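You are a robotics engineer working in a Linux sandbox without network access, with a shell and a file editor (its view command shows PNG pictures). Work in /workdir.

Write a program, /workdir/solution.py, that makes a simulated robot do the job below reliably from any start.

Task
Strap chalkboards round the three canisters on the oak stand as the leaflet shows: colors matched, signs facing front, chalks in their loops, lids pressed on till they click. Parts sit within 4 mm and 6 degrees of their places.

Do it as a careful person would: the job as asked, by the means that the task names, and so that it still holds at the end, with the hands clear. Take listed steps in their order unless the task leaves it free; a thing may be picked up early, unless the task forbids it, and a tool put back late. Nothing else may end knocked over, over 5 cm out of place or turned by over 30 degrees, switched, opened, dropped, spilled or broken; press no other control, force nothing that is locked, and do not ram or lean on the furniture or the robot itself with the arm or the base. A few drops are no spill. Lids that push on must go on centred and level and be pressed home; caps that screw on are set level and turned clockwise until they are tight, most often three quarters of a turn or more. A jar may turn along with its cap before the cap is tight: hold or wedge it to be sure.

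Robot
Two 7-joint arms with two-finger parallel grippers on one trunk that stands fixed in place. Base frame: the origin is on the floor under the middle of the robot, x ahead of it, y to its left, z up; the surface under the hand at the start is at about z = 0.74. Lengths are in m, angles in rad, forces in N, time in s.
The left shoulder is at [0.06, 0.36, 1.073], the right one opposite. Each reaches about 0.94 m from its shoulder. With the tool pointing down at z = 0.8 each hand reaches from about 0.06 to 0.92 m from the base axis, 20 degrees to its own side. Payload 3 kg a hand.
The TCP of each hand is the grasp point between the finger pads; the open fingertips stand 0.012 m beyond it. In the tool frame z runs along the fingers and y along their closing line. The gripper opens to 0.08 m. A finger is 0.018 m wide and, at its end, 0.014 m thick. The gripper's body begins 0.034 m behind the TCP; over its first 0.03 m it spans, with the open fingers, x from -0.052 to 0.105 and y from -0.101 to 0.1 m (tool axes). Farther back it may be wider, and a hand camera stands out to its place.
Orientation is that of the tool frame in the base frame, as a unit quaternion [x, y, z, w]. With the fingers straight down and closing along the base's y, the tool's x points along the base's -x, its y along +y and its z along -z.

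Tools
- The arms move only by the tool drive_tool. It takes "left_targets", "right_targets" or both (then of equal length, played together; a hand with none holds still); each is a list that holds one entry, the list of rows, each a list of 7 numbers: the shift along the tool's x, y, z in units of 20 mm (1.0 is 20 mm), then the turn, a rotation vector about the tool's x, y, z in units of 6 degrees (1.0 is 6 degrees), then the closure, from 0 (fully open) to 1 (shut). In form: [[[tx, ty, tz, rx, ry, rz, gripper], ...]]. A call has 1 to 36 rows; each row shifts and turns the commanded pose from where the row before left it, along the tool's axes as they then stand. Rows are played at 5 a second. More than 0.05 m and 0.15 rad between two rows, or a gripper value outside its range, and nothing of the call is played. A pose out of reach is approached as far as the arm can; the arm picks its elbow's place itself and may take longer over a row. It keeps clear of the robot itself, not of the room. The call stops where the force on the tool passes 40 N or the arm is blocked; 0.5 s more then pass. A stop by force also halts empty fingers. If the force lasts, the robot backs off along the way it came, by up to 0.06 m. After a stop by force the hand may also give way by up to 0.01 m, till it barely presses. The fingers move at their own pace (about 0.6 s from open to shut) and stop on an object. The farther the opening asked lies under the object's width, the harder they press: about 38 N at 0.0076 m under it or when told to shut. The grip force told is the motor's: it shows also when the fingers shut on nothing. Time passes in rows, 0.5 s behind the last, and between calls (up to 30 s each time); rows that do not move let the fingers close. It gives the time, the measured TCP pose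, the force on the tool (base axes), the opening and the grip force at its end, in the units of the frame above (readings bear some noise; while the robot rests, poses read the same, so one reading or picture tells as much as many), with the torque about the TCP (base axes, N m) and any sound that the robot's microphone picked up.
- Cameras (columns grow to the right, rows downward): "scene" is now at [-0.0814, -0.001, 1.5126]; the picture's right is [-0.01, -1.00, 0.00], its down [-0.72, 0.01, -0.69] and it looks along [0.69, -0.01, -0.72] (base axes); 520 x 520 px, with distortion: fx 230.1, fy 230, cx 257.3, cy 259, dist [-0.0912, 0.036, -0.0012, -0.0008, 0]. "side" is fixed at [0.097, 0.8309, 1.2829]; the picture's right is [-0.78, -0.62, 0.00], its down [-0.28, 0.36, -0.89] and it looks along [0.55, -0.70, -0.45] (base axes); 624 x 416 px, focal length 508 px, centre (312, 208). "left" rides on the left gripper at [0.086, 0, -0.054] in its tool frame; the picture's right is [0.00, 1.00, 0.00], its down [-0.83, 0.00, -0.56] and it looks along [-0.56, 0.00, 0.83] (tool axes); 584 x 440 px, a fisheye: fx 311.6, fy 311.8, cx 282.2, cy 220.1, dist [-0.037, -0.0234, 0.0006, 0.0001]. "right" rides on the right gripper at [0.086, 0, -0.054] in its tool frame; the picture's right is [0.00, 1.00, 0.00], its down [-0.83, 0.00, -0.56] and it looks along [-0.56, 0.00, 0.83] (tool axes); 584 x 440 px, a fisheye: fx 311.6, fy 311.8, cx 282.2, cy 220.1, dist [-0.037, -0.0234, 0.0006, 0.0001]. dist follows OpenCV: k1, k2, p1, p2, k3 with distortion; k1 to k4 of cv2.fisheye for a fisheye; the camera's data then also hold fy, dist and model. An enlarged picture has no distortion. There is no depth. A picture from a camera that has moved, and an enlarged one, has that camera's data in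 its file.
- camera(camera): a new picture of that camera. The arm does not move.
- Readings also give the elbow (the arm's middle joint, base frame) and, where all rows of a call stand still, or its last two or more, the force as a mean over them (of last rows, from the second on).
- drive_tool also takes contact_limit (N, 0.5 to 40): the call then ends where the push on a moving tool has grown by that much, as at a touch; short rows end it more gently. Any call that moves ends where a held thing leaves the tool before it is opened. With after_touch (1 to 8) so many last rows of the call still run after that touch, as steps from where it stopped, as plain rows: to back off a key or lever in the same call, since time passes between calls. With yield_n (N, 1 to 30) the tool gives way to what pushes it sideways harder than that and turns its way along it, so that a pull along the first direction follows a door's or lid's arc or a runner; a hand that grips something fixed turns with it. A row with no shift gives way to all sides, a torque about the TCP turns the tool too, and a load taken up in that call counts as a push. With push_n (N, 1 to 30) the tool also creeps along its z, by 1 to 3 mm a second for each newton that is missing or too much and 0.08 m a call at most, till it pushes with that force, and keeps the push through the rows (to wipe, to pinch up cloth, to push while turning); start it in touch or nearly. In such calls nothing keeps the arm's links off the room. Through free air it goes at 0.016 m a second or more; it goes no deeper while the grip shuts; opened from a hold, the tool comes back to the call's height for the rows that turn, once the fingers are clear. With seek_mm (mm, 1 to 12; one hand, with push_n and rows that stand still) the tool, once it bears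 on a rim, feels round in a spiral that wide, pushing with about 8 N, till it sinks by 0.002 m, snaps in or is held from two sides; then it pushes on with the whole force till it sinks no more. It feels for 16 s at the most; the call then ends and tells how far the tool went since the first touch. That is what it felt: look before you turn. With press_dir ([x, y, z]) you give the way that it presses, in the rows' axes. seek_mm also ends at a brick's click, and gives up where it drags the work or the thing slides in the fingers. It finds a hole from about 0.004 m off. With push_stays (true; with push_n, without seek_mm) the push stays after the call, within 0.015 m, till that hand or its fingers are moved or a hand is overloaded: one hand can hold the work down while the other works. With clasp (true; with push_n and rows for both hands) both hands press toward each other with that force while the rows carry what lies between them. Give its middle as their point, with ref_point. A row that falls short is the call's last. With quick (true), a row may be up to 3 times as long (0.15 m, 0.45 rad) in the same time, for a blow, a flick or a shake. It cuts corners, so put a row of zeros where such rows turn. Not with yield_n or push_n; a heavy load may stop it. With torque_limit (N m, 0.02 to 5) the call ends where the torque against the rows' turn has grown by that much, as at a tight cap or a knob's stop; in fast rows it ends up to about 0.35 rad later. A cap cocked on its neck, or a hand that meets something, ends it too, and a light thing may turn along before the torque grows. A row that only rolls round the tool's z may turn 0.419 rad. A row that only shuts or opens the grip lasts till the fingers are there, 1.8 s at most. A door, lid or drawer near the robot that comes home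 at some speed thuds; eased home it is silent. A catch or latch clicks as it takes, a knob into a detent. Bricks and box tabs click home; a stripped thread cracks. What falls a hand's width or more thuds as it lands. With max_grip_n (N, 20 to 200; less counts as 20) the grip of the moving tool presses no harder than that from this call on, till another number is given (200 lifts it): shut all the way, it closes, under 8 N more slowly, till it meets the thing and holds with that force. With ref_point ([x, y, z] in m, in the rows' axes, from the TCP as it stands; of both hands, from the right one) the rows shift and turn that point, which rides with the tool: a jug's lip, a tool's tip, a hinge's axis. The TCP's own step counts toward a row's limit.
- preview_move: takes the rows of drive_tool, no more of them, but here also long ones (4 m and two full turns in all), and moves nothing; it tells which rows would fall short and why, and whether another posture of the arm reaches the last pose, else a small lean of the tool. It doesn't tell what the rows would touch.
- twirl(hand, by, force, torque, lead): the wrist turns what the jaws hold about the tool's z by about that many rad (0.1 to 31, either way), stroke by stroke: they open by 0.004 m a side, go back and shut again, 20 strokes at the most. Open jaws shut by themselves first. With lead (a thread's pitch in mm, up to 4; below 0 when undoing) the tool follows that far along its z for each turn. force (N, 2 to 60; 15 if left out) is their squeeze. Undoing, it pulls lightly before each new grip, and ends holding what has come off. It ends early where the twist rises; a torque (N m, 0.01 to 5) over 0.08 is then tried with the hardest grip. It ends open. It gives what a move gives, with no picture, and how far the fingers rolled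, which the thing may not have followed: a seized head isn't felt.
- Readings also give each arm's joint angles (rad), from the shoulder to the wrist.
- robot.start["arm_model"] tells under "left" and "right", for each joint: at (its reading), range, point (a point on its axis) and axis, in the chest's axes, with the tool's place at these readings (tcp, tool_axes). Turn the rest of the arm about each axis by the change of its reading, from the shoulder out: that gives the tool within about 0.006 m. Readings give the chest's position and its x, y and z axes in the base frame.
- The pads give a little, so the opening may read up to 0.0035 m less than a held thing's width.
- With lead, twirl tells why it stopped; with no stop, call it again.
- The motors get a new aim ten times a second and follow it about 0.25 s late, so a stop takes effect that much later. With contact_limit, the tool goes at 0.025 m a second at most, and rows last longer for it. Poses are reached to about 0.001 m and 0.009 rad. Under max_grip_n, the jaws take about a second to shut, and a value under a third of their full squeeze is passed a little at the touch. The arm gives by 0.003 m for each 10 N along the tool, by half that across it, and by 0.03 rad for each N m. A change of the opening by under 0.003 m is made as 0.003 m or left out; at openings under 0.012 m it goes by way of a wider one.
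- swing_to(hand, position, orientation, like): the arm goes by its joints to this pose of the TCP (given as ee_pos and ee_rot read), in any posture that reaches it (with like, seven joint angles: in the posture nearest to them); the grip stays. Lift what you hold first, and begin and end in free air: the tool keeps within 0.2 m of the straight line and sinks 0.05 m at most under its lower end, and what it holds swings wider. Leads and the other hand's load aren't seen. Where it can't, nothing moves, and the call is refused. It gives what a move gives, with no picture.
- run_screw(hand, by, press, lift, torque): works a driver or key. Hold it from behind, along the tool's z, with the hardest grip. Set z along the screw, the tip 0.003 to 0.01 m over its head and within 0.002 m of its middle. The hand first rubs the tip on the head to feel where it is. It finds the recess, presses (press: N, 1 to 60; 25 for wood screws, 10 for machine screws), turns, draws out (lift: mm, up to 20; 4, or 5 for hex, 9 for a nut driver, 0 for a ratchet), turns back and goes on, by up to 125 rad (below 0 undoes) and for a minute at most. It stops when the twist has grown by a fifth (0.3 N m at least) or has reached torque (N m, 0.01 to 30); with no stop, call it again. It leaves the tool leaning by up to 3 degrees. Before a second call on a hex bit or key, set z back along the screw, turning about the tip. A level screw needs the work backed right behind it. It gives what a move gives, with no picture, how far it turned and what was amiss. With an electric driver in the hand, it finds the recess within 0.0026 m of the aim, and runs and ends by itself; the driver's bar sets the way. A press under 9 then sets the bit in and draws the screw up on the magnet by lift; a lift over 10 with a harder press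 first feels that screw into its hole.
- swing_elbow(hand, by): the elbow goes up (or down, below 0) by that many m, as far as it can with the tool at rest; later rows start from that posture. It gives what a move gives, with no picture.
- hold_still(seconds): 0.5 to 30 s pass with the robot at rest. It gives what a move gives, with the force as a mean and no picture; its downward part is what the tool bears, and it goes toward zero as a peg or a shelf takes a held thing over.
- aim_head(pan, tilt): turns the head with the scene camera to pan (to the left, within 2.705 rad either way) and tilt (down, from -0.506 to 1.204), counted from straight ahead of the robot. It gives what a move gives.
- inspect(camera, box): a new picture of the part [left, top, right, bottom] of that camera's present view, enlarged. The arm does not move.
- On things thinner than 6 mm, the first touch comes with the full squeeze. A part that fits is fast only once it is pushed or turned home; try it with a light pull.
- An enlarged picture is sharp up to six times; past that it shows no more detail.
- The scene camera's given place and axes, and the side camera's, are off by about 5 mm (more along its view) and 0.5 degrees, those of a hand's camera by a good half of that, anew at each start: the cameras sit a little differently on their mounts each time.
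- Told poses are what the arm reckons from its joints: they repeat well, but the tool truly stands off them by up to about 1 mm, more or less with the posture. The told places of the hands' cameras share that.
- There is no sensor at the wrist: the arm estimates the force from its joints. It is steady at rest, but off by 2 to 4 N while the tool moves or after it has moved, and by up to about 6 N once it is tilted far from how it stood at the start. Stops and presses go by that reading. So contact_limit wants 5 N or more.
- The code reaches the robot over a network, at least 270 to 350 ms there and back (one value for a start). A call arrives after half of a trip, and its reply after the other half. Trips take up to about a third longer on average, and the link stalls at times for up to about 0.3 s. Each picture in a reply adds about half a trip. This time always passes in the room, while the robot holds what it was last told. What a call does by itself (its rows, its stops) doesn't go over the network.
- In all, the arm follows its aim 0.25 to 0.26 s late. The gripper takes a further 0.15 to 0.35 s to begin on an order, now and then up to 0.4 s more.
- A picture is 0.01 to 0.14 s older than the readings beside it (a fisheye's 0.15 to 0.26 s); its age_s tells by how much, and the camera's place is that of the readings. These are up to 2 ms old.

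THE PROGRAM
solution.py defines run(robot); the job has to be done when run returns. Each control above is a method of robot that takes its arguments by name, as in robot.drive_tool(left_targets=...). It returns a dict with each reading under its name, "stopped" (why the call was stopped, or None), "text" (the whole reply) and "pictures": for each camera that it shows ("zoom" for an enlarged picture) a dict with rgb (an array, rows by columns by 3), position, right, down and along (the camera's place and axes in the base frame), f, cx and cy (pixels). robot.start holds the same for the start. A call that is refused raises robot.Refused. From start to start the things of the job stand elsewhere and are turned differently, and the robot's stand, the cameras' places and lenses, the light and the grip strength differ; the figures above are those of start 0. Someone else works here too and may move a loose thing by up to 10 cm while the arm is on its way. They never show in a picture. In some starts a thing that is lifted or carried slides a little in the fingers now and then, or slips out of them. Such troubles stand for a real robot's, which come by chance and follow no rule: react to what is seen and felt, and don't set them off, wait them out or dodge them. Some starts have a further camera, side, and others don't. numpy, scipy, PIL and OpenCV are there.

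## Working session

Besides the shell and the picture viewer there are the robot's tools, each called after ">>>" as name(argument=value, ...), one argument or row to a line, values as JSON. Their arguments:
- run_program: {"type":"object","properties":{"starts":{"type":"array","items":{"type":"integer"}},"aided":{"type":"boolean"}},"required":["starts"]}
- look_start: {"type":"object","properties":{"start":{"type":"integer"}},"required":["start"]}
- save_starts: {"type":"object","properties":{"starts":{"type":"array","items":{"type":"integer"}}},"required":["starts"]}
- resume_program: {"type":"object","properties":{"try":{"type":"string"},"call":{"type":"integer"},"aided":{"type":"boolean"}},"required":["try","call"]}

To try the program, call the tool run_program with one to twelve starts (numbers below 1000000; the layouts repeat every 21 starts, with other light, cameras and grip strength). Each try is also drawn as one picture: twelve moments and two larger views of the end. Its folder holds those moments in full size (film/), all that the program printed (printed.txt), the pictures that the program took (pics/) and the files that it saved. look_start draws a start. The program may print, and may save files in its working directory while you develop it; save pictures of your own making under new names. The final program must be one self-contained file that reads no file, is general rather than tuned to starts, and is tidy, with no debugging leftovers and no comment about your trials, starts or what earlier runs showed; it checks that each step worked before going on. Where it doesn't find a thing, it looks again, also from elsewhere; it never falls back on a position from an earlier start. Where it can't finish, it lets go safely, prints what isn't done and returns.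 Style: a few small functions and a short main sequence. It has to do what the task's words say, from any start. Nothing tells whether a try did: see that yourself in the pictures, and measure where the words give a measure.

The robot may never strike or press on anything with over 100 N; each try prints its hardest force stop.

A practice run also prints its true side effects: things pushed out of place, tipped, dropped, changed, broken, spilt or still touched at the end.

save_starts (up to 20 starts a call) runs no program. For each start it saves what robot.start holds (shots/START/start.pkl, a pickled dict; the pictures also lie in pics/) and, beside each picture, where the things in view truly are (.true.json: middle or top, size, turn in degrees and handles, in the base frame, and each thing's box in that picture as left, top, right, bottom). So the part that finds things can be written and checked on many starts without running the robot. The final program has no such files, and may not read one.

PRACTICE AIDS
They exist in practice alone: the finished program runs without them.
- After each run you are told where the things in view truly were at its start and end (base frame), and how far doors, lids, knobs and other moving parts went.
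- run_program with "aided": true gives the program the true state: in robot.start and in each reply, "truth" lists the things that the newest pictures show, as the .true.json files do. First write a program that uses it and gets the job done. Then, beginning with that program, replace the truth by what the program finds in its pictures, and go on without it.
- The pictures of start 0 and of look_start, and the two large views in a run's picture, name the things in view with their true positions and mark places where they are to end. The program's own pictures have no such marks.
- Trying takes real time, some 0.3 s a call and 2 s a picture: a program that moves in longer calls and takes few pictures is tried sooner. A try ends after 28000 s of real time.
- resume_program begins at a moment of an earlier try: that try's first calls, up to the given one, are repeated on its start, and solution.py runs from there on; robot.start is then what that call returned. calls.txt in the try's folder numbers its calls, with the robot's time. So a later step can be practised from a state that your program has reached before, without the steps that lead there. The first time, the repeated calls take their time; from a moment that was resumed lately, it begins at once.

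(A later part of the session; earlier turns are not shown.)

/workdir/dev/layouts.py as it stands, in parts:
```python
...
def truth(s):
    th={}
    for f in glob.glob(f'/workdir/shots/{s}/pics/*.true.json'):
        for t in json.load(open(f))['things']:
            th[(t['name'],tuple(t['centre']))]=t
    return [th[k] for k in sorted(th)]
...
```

View /tmp/a.png

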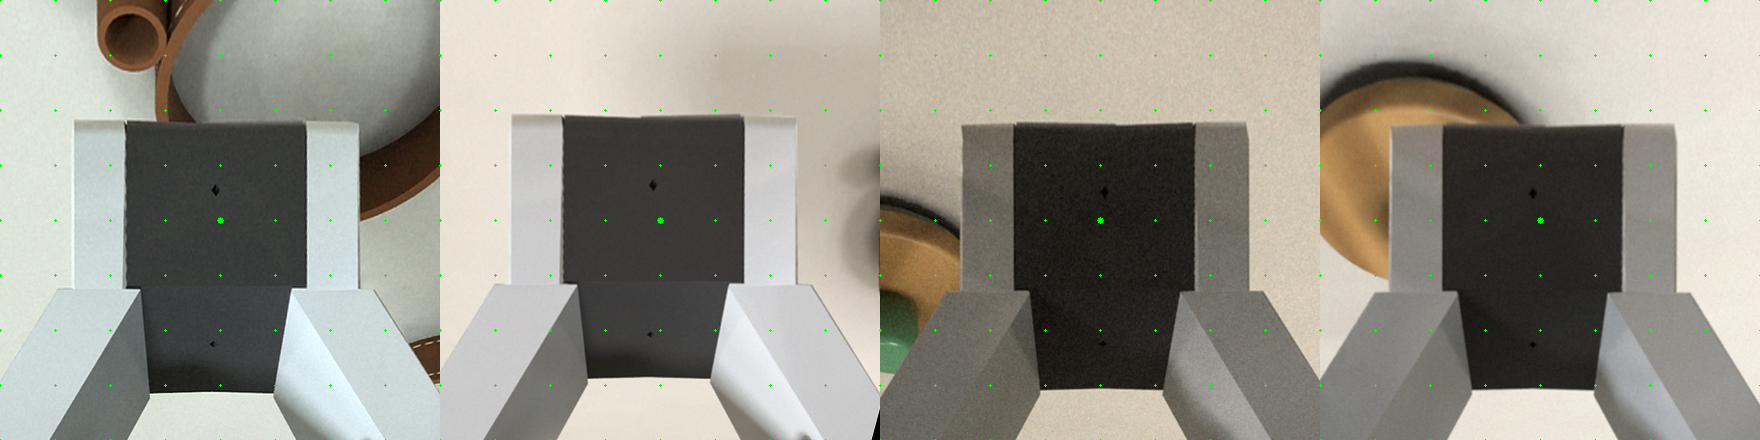

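```bash
cd /workdir; ls; echo ------; cat dev/lib.py; echo ------; cat dev/ba.py; cat dev/mk.sh; ls runs
```

```text
dev
pics
runs
shots
solution.py
start0
summ.py
------
import numpy as np, json, pickle
from PIL import Image
from scipy.spatial.transform import Rotation as Rot
A=np.array
DOWN=Rot.from_quat([0,1,0,0])
def project(p, pts):
    pts=np.atleast_2d(pts)-A(p['position'])
    x,y,z=pts@A(p['right']),pts@A(p['down']),pts@A(p['along'])
    a,b=x/z,y/z
    d=p.get('dist')
    if p.get('model')=='fisheye':
        th=np.arctan2(np.hypot(x,y),z)
        s=th*(1+d[0]*th**2+d[1]*th**4+d[2]*th**6+d[3]*th**8)/np.maximum(np.hypot(x,y),1e-9)
        a,b=x*s,y*s
    elif d is not None:
        r2=a*a+b*b; k=1+d[0]*r2+d[1]*r2*r2
        a,b=a*k+2*d[2]*a*b+d[3]*(r2+2*a*a), b*k+d[2]*(r2+2*b*b)+2*d[3]*a*b
    return np.c_[p['cx']+p['f']*a,p['cy']+p.get('fy',p['f'])*b]
def ori(yaw=0,pitch=0,roll=0):
    """yaw about base z; pitch>0 leans the fingers forward (away from the camera side)"""
    return Rot.from_euler('z',yaw,degrees=True)*Rot.from_euler('y',-pitch,degrees=True)*Rot.from_euler('x',roll,degrees=True)*DOWN
CAM=A([0.086,0,-0.054]); CAMAX=A([-0.5622,0,0.827])
class Dev:
    def __init__(s,robot):
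        s.robot=robot; s.r=robot.start; s.grip={'left':0,'right':0}; s.log=open('log.txt','w'); s.n=0
        s.lens={}
        s.truth=robot.start.get('truth')
        for h in('left','right'):
            g=s.r[h+'_finger_gap']; s.grip[h]=0 if g>0.078 else (1 if s.r[h+'_grip_force']>5 else 1-g/0.08)
    def say(s,*a):
        print(*a,file=s.log); s.log.flush()
    def pose(s,h): return A(s.r[h+'_ee_pos']),Rot.from_quat(s.r[h+'_ee_rot'])
    def go(s,h,pos=None,R=None,grip=None,step=0.04,tail=0,**kw):
        p0,R0=s.pose(h)
        pos=p0 if pos is None else A(pos,float); R=R0 if R is None else R
        if grip is not None: s.grip[h]=grip
        dv=(R0.inv()*R).as_rotvec()
        n=int(min(36-tail,max(1,np.ceil(np.linalg.norm(pos-p0)/step),np.ceil(np.linalg.norm(dv)/0.13))))
        rows=[]
        for i in range(n):
            Ri=R0*Rot.from_rotvec(dv*i/n)
            rows.append(list(Ri.inv().apply((pos-p0)/n)/0.02)+list(dv/n/np.radians(6))+[s.grip[h]])
        rows+=[[0]*6+[s.grip[h]]]*tail
        s.r=r=s.robot.drive_tool(**{h+'_targets':[[[float(a) for a in row] for row in rows]]},**kw)
        p1,R1=s.pose(h)
        extra=[l for l in r['text'].split('\n') if not l.startswith(('left_','right_','chest','head','t:','left joints','right joints'))]
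        s.say('go',h,'t',r['t'],np.round(pos,4),'err mm',np.round((p1-pos)*1e3,1),'deg',np.round(np.degrees((R1*R.inv()).as_rotvec()),2),'F',r[h+'_contact_force'],'T',r[h+'_torque'],'gap',r[h+'_finger_gap'],r[h+'_grip_force'],r['stopped'],extra)
        return r
    def campose(s,h,pt,dist,R):
        """move so that pt lies on the camera's axis"""
        return s.go(h,A(pt)-R.apply(CAM+CAMAX*dist),R)
    def save(s,name,r,key,h=None):
        p=dict(r['pictures'][key]); 
        if h: p['tcp']=s.r[h+'_ee_pos']; p['quat']=s.r[h+'_ee_rot']
        p['truth']=r.get('truth')
        pickle.dump(p,open(name+'.pkl','wb')); Image.fromarray(p['rgb']).save(name+'.png')
        return p
    def shot(s,cam,name):
        return s.save(name,s.robot.camera(camera=cam),cam,cam if cam in('left','right') else None)
    def zoom(s,cam,pt,size,name):
        if cam not in s.lens:
            s.lens[cam]=dict(s.robot.start['pictures'][cam]) if cam in s.robot.start.get('pictures',{}) else dict(s.robot.camera(camera=cam)['pictures'][cam])
        L=dict(s.lens[cam])
        if cam in('left','right'):
            p,R=s.pose(cam); L['position']=p+R.apply(CAM); L['right']=R.apply([0,1,0]); L['along']=R.apply(CAMAX); L['down']=np.cross(L['along'],L['right'])
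        u=project(L,pt)[0]; w=max(size/np.linalg.norm(A(pt)-L['position'])*L['f']/2,20)
        H,W=L['rgb'].shape[:2]
        box=[int(max(0,u[0]-w)),int(max(0,u[1]-w)),int(min(W,u[0]+w)),int(min(H,u[1]+w))]
        try: r=s.robot.inspect(camera=cam,box=box)
        except s.robot.Refused as e:
            s.say('refused',name,box,e); return
        s.say('zoom',name,box,r['text'])
        return s.save(name,r,'zoom',cam if cam in('left','right') else None)
    def thing(s,name):
        return [t for t in s.truth if name in t['name']]
SH={'left':A([.06,.36,1.073]),'right':A([.06,-.36,1.073])}
def stretch(h,p,R):
    z=R.apply([0,0,1]); d=p-0.207*z-SH[h]; a=d@z
    return np.hypot(a,np.linalg.norm(d-a*z)-0.088)
def goto(d,h,pos,yaw,pitch=0,roll=0,**kw):
    """turns by way of yaw steps so the wrist winds the intended way"""
    y0=getattr(d,'yaw',{}).get(h,0); d.yaw=getattr(d,'yaw',{})
    n=int(np.ceil(abs(yaw-y0)/100)); p0=d.pose(h)[0]
    for i in range(1,n): d.go(h,p0+(A(pos)-p0)*i/n,ori(y0+(yaw-y0)*i/n,pitch,roll))
    d.yaw[h]=yaw
    return d.go(h,pos,ori(yaw,pitch,roll),**kw)
------
import sys; sys.path.insert(0,'/workdir/dev')
import numpy as np, cv2, pickle, glob, json
from scipy.spatial.transform import Rotation as Rot
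from scipy.optimize import least_squares
A=np.array
CAM=A([0.086,0,-0.054])
class V:
    def __init__(s,f):
        p=pickle.load(open(f,'rb')); s.p=p; s.name=f.split('/')[-1][:-4]
        s.o=A(p['position']); s.R=Rot.from_matrix(np.c_[p['right'],p['down'],p['along']]).as_matrix()
        s.img=cv2.GaussianBlur(p['rgb'].astype(np.float32),(0,0),1.0)
    def pose(s,m):
        return s.o+s.R@m[:3], s.R@Rot.from_rotvec(m[3:6]).as_matrix()
    def proj(s,P,m):
        o,R=s.pose(m); q=(P-o)@R
        return np.c_[s.p['cx']+s.p['f']*q[:,0]/q[:,2],s.p['cy']+s.p['f']*q[:,1]/q[:,2]]
    def rays(s,uv,m):
        o,R=s.pose(m); uv=np.atleast_2d(uv)
        d=np.c_[(uv[:,0]-s.p['cx'])/s.p['f'],(uv[:,1]-s.p['cy'])/s.p['f'],np.ones(len(uv))]@R.T
        return o,d/np.linalg.norm(d,axis=1)[:,None]
    def edges(s,uv,n,reach):
        st=np.arange(-reach-1,reach+1.01,0.5); t=np.c_[-n[:,1],n[:,0]]
        prof=0
        for k in(-2,0,2):
            xy=(uv+k*t)[:,None,:]+st[None,:,None]*n[:,None,:]
            prof=prof+cv2.remap(s.img,xy[...,0].astype(np.float32),xy[...,1].astype(np.float32),cv2.INTER_CUBIC,borderMode=cv2.BORDER_REPLICATE)/3
        g=np.linalg.norm(prof[:,2:]-prof[:,:-2],axis=2); sc=st[1:-1]
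        pk=(g[:,1:-1]>=g[:,2:])&(g[:,1:-1]>=g[:,:-2])
        w=np.where(pk,np.sqrt(g[:,1:-1])*np.exp(-0.5*(sc[1:-1]/(0.7*reach))**2),0)
        i=w.argmax(1)+1; r=np.arange(len(uv)); a,b,c=g[r,i-1],g[r,i],g[r,i+1]
        off=sc[i]+0.25*(a-c)/np.minimum(a-2*b+c,-1e-6)
        H,W=s.img.shape[:2]
        ok=(w.max(1)>0)&(b>2.0)&(uv[:,0]>5)&(uv[:,1]>5)&(uv[:,0]<W-5)&(uv[:,1]<H-5)
        return off,ok,b
def circ(c,r,n=90):
    a=np.arange(n)*2*np.pi/n; e=np.c_[np.cos(a),np.sin(a),0*a]
    return A(c)+r*e,np.c_[-e[:,1],e[:,0],0*a],e
def seg(a,b,n=10):
    a,b=A(a,float),A(b,float); t=(np.arange(n)+1)/(n+1)
    return a+t[:,None]*(b-a),np.tile((b-a)/np.linalg.norm(b-a),(n,1))
def tube(P,T,eye,rho,side):
    n=np.cross(T,P-eye); n/=np.linalg.norm(n,axis=1)[:,None]
    return P+side*rho*n,T
def solve(views,model,x0,free,reaches=(14,9,6,4,3,3),prior={},draw=None,perview=False):
    """model(x,eye)->list of (P,T,mask) in the world"""
    x=dict(x0)
    for k in 'mx my mz rx ry rz'.split(): x.setdefault(k,0.)
    if perview:
        free=list(free); prior=dict(prior)
        for i in range(len(views)):
            for k in 'xyz': x.setdefault(f'v{i}{k}',0.); free.append(f'v{i}{k}'); prior[f'v{i}{k}']=(0,0.0003)
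    mount=lambda x,i: A([x[k] for k in 'mx my mz rx ry rz'.split()])+A([x.get(f'v{i}{k}',0) for k in 'xyz']+[0,0,0])
    def pts(x,i):
        v=views[i]; m=mount(x,i); E=model(x,v.pose(m)[0])
        return [np.concatenate([e[j] for e in E]) for j in range(3)]
    for reach in reaches:
        obs=[]
        for i,v in enumerate(views):
            P,T,M=pts(x,i); m=mount(x,i); uv=v.proj(P,m); t=v.proj(P+1e-5*T,m)-uv; t/=np.linalg.norm(t,axis=1)[:,None]+1e-12; n=np.c_[-t[:,1],t[:,0]]
            off,ok,b=v.edges(uv,n,reach); ok&=M
            obs.append((uv+off[:,None]*n,n,ok,np.sqrt(np.minimum(b,15)/15)))
        def res(z):
            y=dict(x); y.update({k:a/1e3 for k,a in zip(free,z)}); out=[]
            for i,(v,(q,n,ok,w)) in enumerate(zip(views,obs)):
                out.append((((v.proj(pts(y,i)[0],mount(y,i))-q)*n).sum(1)*w)[ok])
            out.append(A([3*(y[k]-mu)/sg for k,(mu,sg) in prior.items()]))
            return np.concatenate(out)
        npr=len(prior); fs=max(0.6,reach/5)
        def loss(z):
            r=np.vstack([np.log1p(z),1/(1+z),-1/(1+z)**2])
            if npr: r[0,-npr:]=z[-npr:]; r[1,-npr:]=1; r[2,-npr:]=0
            return r
        r=least_squares(res,[x[k]*1e3 for k in free],loss=loss,f_scale=fs,max_nfev=8,x_scale='jac')
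        x.update({k:a/1e3 for k,a in zip(free,r.x)})
    print('median px',np.median(np.abs(r.fun)).round(3),'n',len(r.fun))
    print({k:round(float(x[k]*(1e3 if k not in('rx','ry','rz','yaw','tilt') else 57.296)),2) for k in free if k[0]!='v'})
    if perview: print('per view rms',np.round(np.std([[x[f'v{i}{k}']*1e3 for k in 'xyz'] for i in range(len(views))],0),2))
    if draw:
        ims=[]
        for i in draw:
            v=views[i]; im=cv2.resize(v.p['rgb'][...,::-1],None,fx=1,fy=1); P,T,M=pts(x,i)
            for u in v.proj(P,mount(x,i))[M]: cv2.circle(im,(int(u[0]*16),int(u[1]*16)),12,(0,255,0),-1,cv2.LINE_AA,4)
            ims.append(cv2.resize(im,(584,584)))
        cv2.imwrite('/tmp/a.png',np.hstack(ims))
    return x
def place(E,x):
    R=Rot.from_euler('z',x['yaw']).as_matrix(); c=A([x['x'],x['y'],x['z']])
    return [(P@R.T+c,T@R.T,M) for P,T,M in E]
def local(eye,x):
    R=Rot.from_euler('z',x['yaw']).as_matrix(); return (eye-A([x['x'],x['y'],x['z']]))@R
def allv(P): return np.ones(len(P),bool)
def strap(x,eye):
    e=local(eye,x); E=[]
    for r,sg in((x['ri'],-1),(x['ro'],1)):
        P,T,N=circ([0,0,0],r); free=(sg<0)|((N[:,1]>-0.95)&(N[:,0]<0.97)); E.append((P,T,free))
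        P,T,N=circ([0,0,-x['h']],r); E.append((P,T,(sg*((e-P)*N).sum(1)>0.03)&((sg<0)|((N[:,1]>-0.85)&(N[:,0]<0.85)))))
    for r in(x['li'],x['lo']):
        P,T,N=circ([x['lx'],0,x['lz']],r,30); E.append((P,T,(N[:,0]>-0.7)|(r==x['li'])))
    w,a,b,z=x['bw'],-x['ba'],-x['bb'],x['bz']
    for p,q in(((-w,a),(-w,b)),((w,a),(w,b)),((-w,b),(w,b))):
        P,T=seg([*p,z],[*q,z]); E.append((P,T,allv(P)))
    w,a,b=x['sw'],-x['sa'],-x['sb']
    for p,q in(((-w,a),(-w,b)),((w,a),(w,b)),((-w,b),(w,b)),((-w,a),(w,a))):
        P,T=seg([*p,z],[*q,z],8 if p[0]!=q[0] else 3); E.append((P,T,allv(P)))
    return place(E,x)
def can(x,eye):
    e=local(eye,x); E=[]
    P,T,N=circ([0,0,0],x['rc'])
    for s in(-1,1): E.append((*tube(P,T,e,x['rho'],s),allv(P)))
    P,T,N=circ([0,0,-x['hb']],x['rb']); d=((e-P)*N).sum(1); E.append((P,T,d>-0.01))
    P,T,N=circ([0,0,-x['hb2']],x['rw']); d=((e-P)*N).sum(1); E.append((P,T,d>0.02))
    P,T,N=circ([0,0,-x['h']],x['rw']); d=((e-P)*N).sum(1); E.append((P,T,d>0.05))
    return place(E,x)
def truth(run,name): return [t for t in json.load(open(run+'/truth.json')) if name in t['name']]
M6='mx my mz rx ry rz'.split()
MP={k:(0,0.003) for k in M6[:3]}|{k:(0,0.005) for k in M6[3:]}
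def ortho(v,m,c,ex,ey,w,h,res):
    """picture of the plane through c spanned by ex, ey; w,h half sizes in mm; res px per mm; grid marks every 5 mm"""
    X,Y=np.meshgrid(np.arange(-w*res,w*res)/res/1e3,-np.arange(-h*res,h*res)/res/1e3)
    P=A(c)+X[...,None]*A(ex)+Y[...,None]*A(ey); uv=v.proj(P.reshape(-1,3),m).reshape(*X.shape,2).astype(np.float32)
    return cv2.remap(v.p['rgb'][...,::-1],uv[...,0],uv[...,1],cv2.INTER_CUBIC)
def grid(im,w,h,res,step=5,gain=1.4):
    im=np.clip(im.astype(float)*gain,0,255).astype(np.uint8).copy()
    for x in range(-(w//step)*step,w+1,step):
        for y in range(-(h//step)*step,h+1,step):
            cv2.circle(im,(int((x+w)*res),int((h-y)*res)),3 if x==0 and y==0 else 1,(0,255,0),-1)
    return im
mnt=lambda x:A([x[k] for k in M6])
#!/bin/sh
cat /workdir/dev/lib.py "$1" > /workdir/solution.py
002_start0
003_start0
004_start17
005_start0
006_start12
006_start6
007_start6
```

View /workdir/start0/pics/000_scene.png

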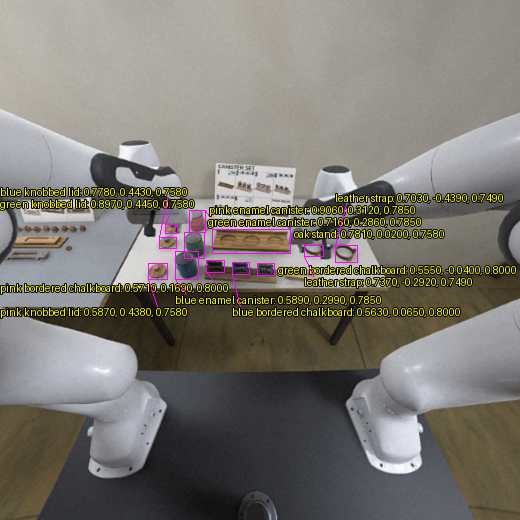

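```bash
cd /workdir; ls runs/007_start6 runs/006_start6; cat dev/sheet.py dev/layouts.py; python3 -c "
import json
for t in json.load(open('runs/006_start6/truth.json')): print(t)
"; python3 dev/sheet.py 2 700 runs/007_start6/scene_l.png runs/007_start6/scene_r.png; nproc; free -g
```

```text
runs/006_start6:
calls.txt
film
film.png
left_bblue_0.pkl
left_bblue_0.png
left_bblue_1.pkl
left_bblue_1.png
left_bpink_0.pkl
left_bpink_0.png
left_bpink_1.pkl
left_bpink_1.png
left_can_0.pkl
left_can_0.png
left_can_1.pkl
left_can_1.png
left_can_2.pkl
left_can_2.png
left_can_3.pkl
left_can_3.png
left_can_4.pkl
left_can_4.png
left_can_5.pkl
left_can_5.png
left_can_6.pkl
left_can_6.png
left_can_7.pkl
left_can_7.png
left_can_8.pkl
left_can_8.png
left_can_9.pkl
left_can_9.png
left_fingers_0.5.pkl
left_fingers_0.5.png
left_fingers_0.pkl
left_fingers_0.png
left_fingers_1.pkl
left_fingers_1.png
left_lid_0.pkl
left_lid_0.png
left_lid_1.pkl
left_lid_1.png
left_lid_2.pkl
left_lid_2.png
left_lid_3.pkl
left_lid_3.png
left_lid_4.pkl
left_lid_4.png
left_lid_5.pkl
left_lid_5.png
left_lid_6.pkl
left_lid_6.png
left_lid_7.pkl
left_lid_7.png
left_lid_8.pkl
left_lid_8.png
left_lid_9.pkl
left_lid_9.png
log.txt
pics
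printed.txt
right_board_0.pkl
right_board_0.png
right_board_1.pkl
right_board_1.png
right_board_2.pkl
right_board_2.png
right_board_3.pkl
right_board_3.png
right_board_4.pkl
right_board_4.png
right_board_5.pkl
right_board_5.png
right_board_6.pkl
right_board_6.png
right_board_7.pkl
right_board_7.png
right_chalk_0.pkl
right_chalk_0.png
right_chalk_1.pkl
right_chalk_1.png
right_chalk_2.pkl
right_chalk_2.png
right_chalk_3.pkl
right_chalk_3.png
right_chalk_4.pkl
right_chalk_4.png
right_fingers_0.5.pkl
right_fingers_0.5.png
right_fingers_0.pkl
right_fingers_0.png
right_fingers_1.pkl
right_fingers_1.png
right_pocket_0.pkl
right_pocket_0.png
right_pocket_1.pkl
right_pocket_1.png
right_pocket_2.pkl
right_pocket_2.png
right_pocket_3.pkl
right_pocket_3.png
right_pocket_4.pkl
right_pocket_4.png
right_pocket_5.pkl
right_pocket_5.png
right_strap_0.pkl
right_strap_0.png
right_strap_1.pkl
right_strap_1.png
right_strap_2.pkl
right_strap_2.png
right_strap_3.pkl
right_strap_3.png
right_strap_4.pkl
right_strap_4.png
right_strap_5.pkl
right_strap_5.png
right_strap_6.pkl
right_strap_6.png
right_strap_7.pkl
right_strap_7.png
right_strap_8.pkl
right_strap_8.png
right_strap_9.pkl
right_strap_9.png
scene.pkl
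scene.png
scene_l.pkl
scene_l.png
scene_r.pkl
scene_r.png
solution.py
truth.json

runs/007_start6:
board_hover.pkl
board_hover.png
board_hover_f.pkl
board_hover_f.png
board_scene.pkl
board_scene.png
board_side.pkl
board_side.png
calls.txt
can_hover.pkl
can_hover.png
can_hover_f.pkl
can_hover_f.png
can_pre.pkl
can_pre.png
film
film.png
lid_hover.pkl
lid_hover.png
lid_side.pkl
lid_side.png
lid_side2.pkl
lid_side2.png
log.txt
pics
printed.txt
scene.pkl
scene.png
scene_l.pkl
scene_l.png
scene_r.pkl
scene_r.png
solution.py
strap_hover.pkl
strap_hover.png
strap_hover_f.pkl
strap_hover_f.png
strap_side.pkl
strap_side.png
strap_side2.pkl
strap_side2.png
truth.json
import sys,glob
from PIL import Image, ImageDraw
cols=int(sys.argv[1]); sz=int(sys.argv[2]); fs=sys.argv[3:]
rows=(len(fs)+cols-1)//cols
W=Image.new('RGB',(sz*cols,sz*rows))
for i,f in enumerate(fs):
    im=Image.open(f).convert('RGB'); k=sz/max(im.size); im=im.resize((int(im.size[0]*k),int(im.size[1]*k)),Image.LANCZOS)
    ImageDraw.Draw(im).text((3,3),f.split('/')[-1][:-4],fill=(255,255,0))
    W.paste(im,(sz*(i%cols),sz*(i//cols)))
W.save('/tmp/a.png')
import json,glob,pickle,numpy as np
def truth(s):
    th={}
    for f in glob.glob(f'/workdir/shots/{s}/pics/*.true.json'):
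        for t in json.load(open(f))['things']:
            th[(t['name'],tuple(t['centre']))]=t
    return [th[k] for k in sorted(th)]
if __name__=='__main__':
    import cv2
    W=np.full((4*400,5*400,3),255,np.uint8)
    names=set()
    for s in range(20):
        T=truth(s)
        im=np.full((400,400,3),255,np.uint8)
        def P(x,y): return (int(200-(y+0.07)*300),int(380-(x-0.0)*300))
        for sy in(.36,-.36):
            cv2.circle(im,P(.06,sy),int(.80*300),(200,200,200),1); cv2.circle(im,P(.06,sy),int(.88*300),(230,200,200),1); cv2.circle(im,P(.06,sy),4,(0,0,0),-1)
        for t in T:
            names.add((t['name'],tuple(t['size']),tuple(t['foot_top_z'])))
            n=t['name']; c=t['centre']; col=(255,100,0) if 'blue' in n else (0,160,0) if 'green' in n else (180,100,255) if 'pink' in n else (0,200,200) if 'yellow' in n else (30,80,140)
            a=np.radians(t['yaw']); u=np.array([np.cos(a),np.sin(a)]); v=np.array([-u[1],u[0]])
            if 'stand' in n or 'board' in n:
                pts=[P(*(np.array(c[:2])+u*i*t['size'][0]/2+v*j*t['size'][1]/2)) for i,j in((1,1),(1,-1),(-1,-1),(-1,1))]
                cv2.polylines(im,[np.array(pts)],True,col,1)
            else:
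                cv2.circle(im,P(*c[:2]),int(t['size'][1]/2*300)+1,col,1 if 'lid' in n or 'strap' in n else -1)
                if 'strap' in n: cv2.circle(im,P(*(np.array(c[:2])-v*0.048)),3,(0,180,220),-1)
        cv2.putText(im,str(s),(5,25),0,0.8,(0,0,0),2)
        W[400*(s//5):400*(s//5)+400,400*(s%5):400*(s%5)+400]=im
        d=pickle.load(open(f'/workdir/shots/{s}/start.pkl','rb'))
        st=[t for t in T if 'stand' in t['name']][0]
        print(s,len(T),st['centre'][:2],st['yaw'],'straps',[t['yaw'] for t in T if 'strap' in t['name']],'boards',[t['yaw'] for t in T if 'board' in t['name']][0],'side' in d['pictures'], d['pictures']['left']['f'],d['pictures']['scene']['f'])
    for n in sorted(names): print(n)
    cv2.imwrite('/tmp/a.png',W)
{'name': 'oak stand', 'centre': [0.722, -0.084, 0.758], 'size': [0.372, 0.12, 0.036], 'yaw': -103.0, 'tilt': 0, 'foot_top_z': [0.74, 0.776]}
{'name': 'green enamel canister', 'centre': [0.657, 0.197, 0.785], 'size': [0.089, 0.089, 0.09], 'yaw': -95.0, 'tilt': 0, 'foot_top_z': [0.74, 0.83]}
{'name': 'leather strap', 'centre': [0.905, -0.341, 0.749], 'size': [0.106, 0.098, 0.018], 'yaw': -106.0, 'tilt': 0, 'foot_top_z': [0.74, 0.758]}
{'name': 'green bordered chalkboard', 'centre': [0.5, -0.142, 0.8], 'size': [0.069, 0.01, 0.069], 'yaw': -90.0, 'tilt': 1, 'foot_top_z': [0.766, 0.834]}
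{'name': 'yellow chalk', 'centre': [0.513, -0.239, 0.776], 'size': [0.01, 0.01, 0.062], 'yaw': -83.0, 'tilt': 0, 'foot_top_z': [0.745, 0.807]}
{'name': 'pink enamel canister', 'centre': [0.771, 0.19, 0.785], 'size': [0.089, 0.089, 0.09], 'yaw': -88.0, 'tilt': 0, 'foot_top_z': [0.74, 0.83]}
{'name': 'leather strap', 'centre': [0.736, -0.423, 0.749], 'size': [0.106, 0.098, 0.018], 'yaw': -111.0, 'tilt': 0, 'foot_top_z': [0.74, 0.758]}
{'name': 'pink bordered chalkboard', 'centre': [0.499, 0.068, 0.8], 'size': [0.074, 0.01, 0.074], 'yaw': -90.0, 'tilt': 1, 'foot_top_z': [0.763, 0.837]}
{'name': 'yellow chalk', 'centre': [0.517, -0.279, 0.776], 'size': [0.01, 0.01, 0.062], 'yaw': -83.0, 'tilt': 0, 'foot_top_z': [0.745, 0.807]}
{'name': 'blue enamel canister', 'centre': [0.535, 0.186, 0.785], 'size': [0.089, 0.089, 0.09], 'yaw': -90.0, 'tilt': 0, 'foot_top_z': [0.74, 0.83]}
{'name': 'leather strap', 'centre': [0.584, -0.508, 0.749], 'size': [0.106, 0.098, 0.018], 'yaw': -58.0, 'tilt': 0, 'foot_top_z': [0.74, 0.758]}
{'name': 'blue bordered chalkboard', 'centre': [0.499, -0.037, 0.8], 'size': [0.071, 0.01, 0.071], 'yaw': -90.0, 'tilt': 1, 'foot_top_z': [0.764, 0.836]}
{'name': 'yellow chalk', 'centre': [0.522, -0.319, 0.776], 'size': [0.01, 0.01, 0.062], 'yaw': -83.0, 'tilt': 0, 'foot_top_z': [0.745, 0.807]}
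{'name': 'green knobbed lid', 'centre': [0.835, 0.321, 0.758], 'size': [0.081, 0.081, 0.036], 'yaw': -31.0, 'tilt': 0, 'foot_top_z': [0.74, 0.776]}
{'name': 'pink knobbed lid', 'centre': [0.537, 0.345, 0.758], 'size': [0.081, 0.081, 0.036], 'yaw': 0.0, 'tilt': 0, 'foot_top_z': [0.74, 0.776]}
{'name': 'blue knobbed lid', 'centre': [0.665, 0.316, 0.758], 'size': [0.081, 0.081, 0.036], 'yaw': -24.0, 'tilt': 0, 'foot_top_z': [0.74, 0.776]}
2
               total        used        free      shared  buff/cache   available
Mem:               3           0           3           0           0           3
Swap:              0           0           0
```

View /tmp/a.png

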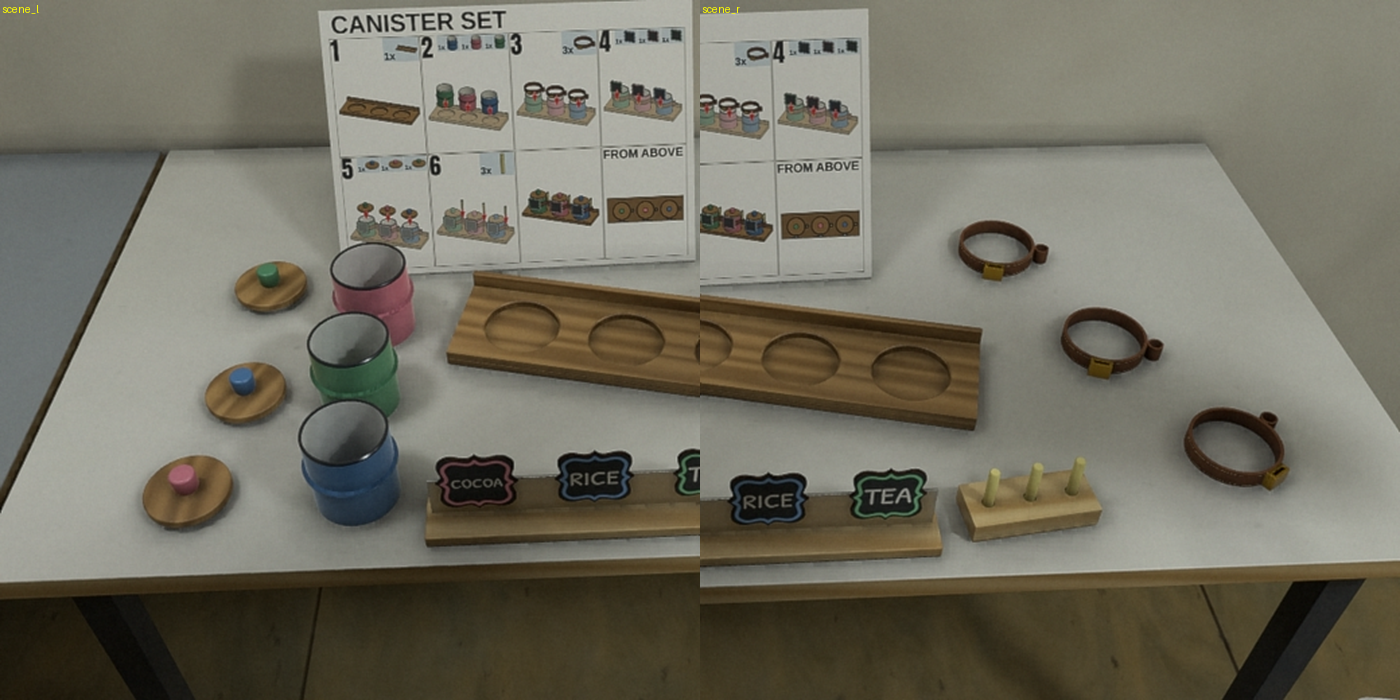

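```bash
cd /workdir; R=runs/006_start6; S=runs/007_start6; python3 dev/sheet.py 4 400 $R/right_strap_0.png $R/right_chalk_0.png $R/right_board_0.png $R/right_pocket_0.png $R/left_can_0.png $R/left_lid_0.png $R/left_fingers_0.png $S/strap_hover_f.png $S/strap_hover.png $S/board_hover.png $S/board_hover_f.png $S/can_hover_f.png; cat $S/calls.txt | head -30; cat $S/printed.txt | head -50
```

```text
1 3.7 s drive_tool
2 8.5 s drive_tool
3 9.8 s aim_head
4 10.2 s camera
5 10.9 s inspect
6 11.6 s inspect
7 15.9 s drive_tool
8 18.3 s drive_tool
9 20.0 s drive_tool
10 22.2 s drive_tool
11 24.4 s drive_tool
12 26.2 s drive_tool
13 26.6 s inspect
14 27.3 s inspect
15 30.1 s drive_tool
16 33.9 s drive_tool
17 34.3 s inspect
18 34.9 s camera
19 37.0 s drive_tool
20 38.8 s drive_tool
21 40.6 s drive_tool
22 42.5 s drive_tool
23 44.3 s drive_tool
24 46.7 s drive_tool
25 47.1 s camera
26 53.7 s drive_tool
27 55.8 s drive_tool
28 56.1 s camera
29 58.3 s drive_tool
30 59.8 s drive_tool
```

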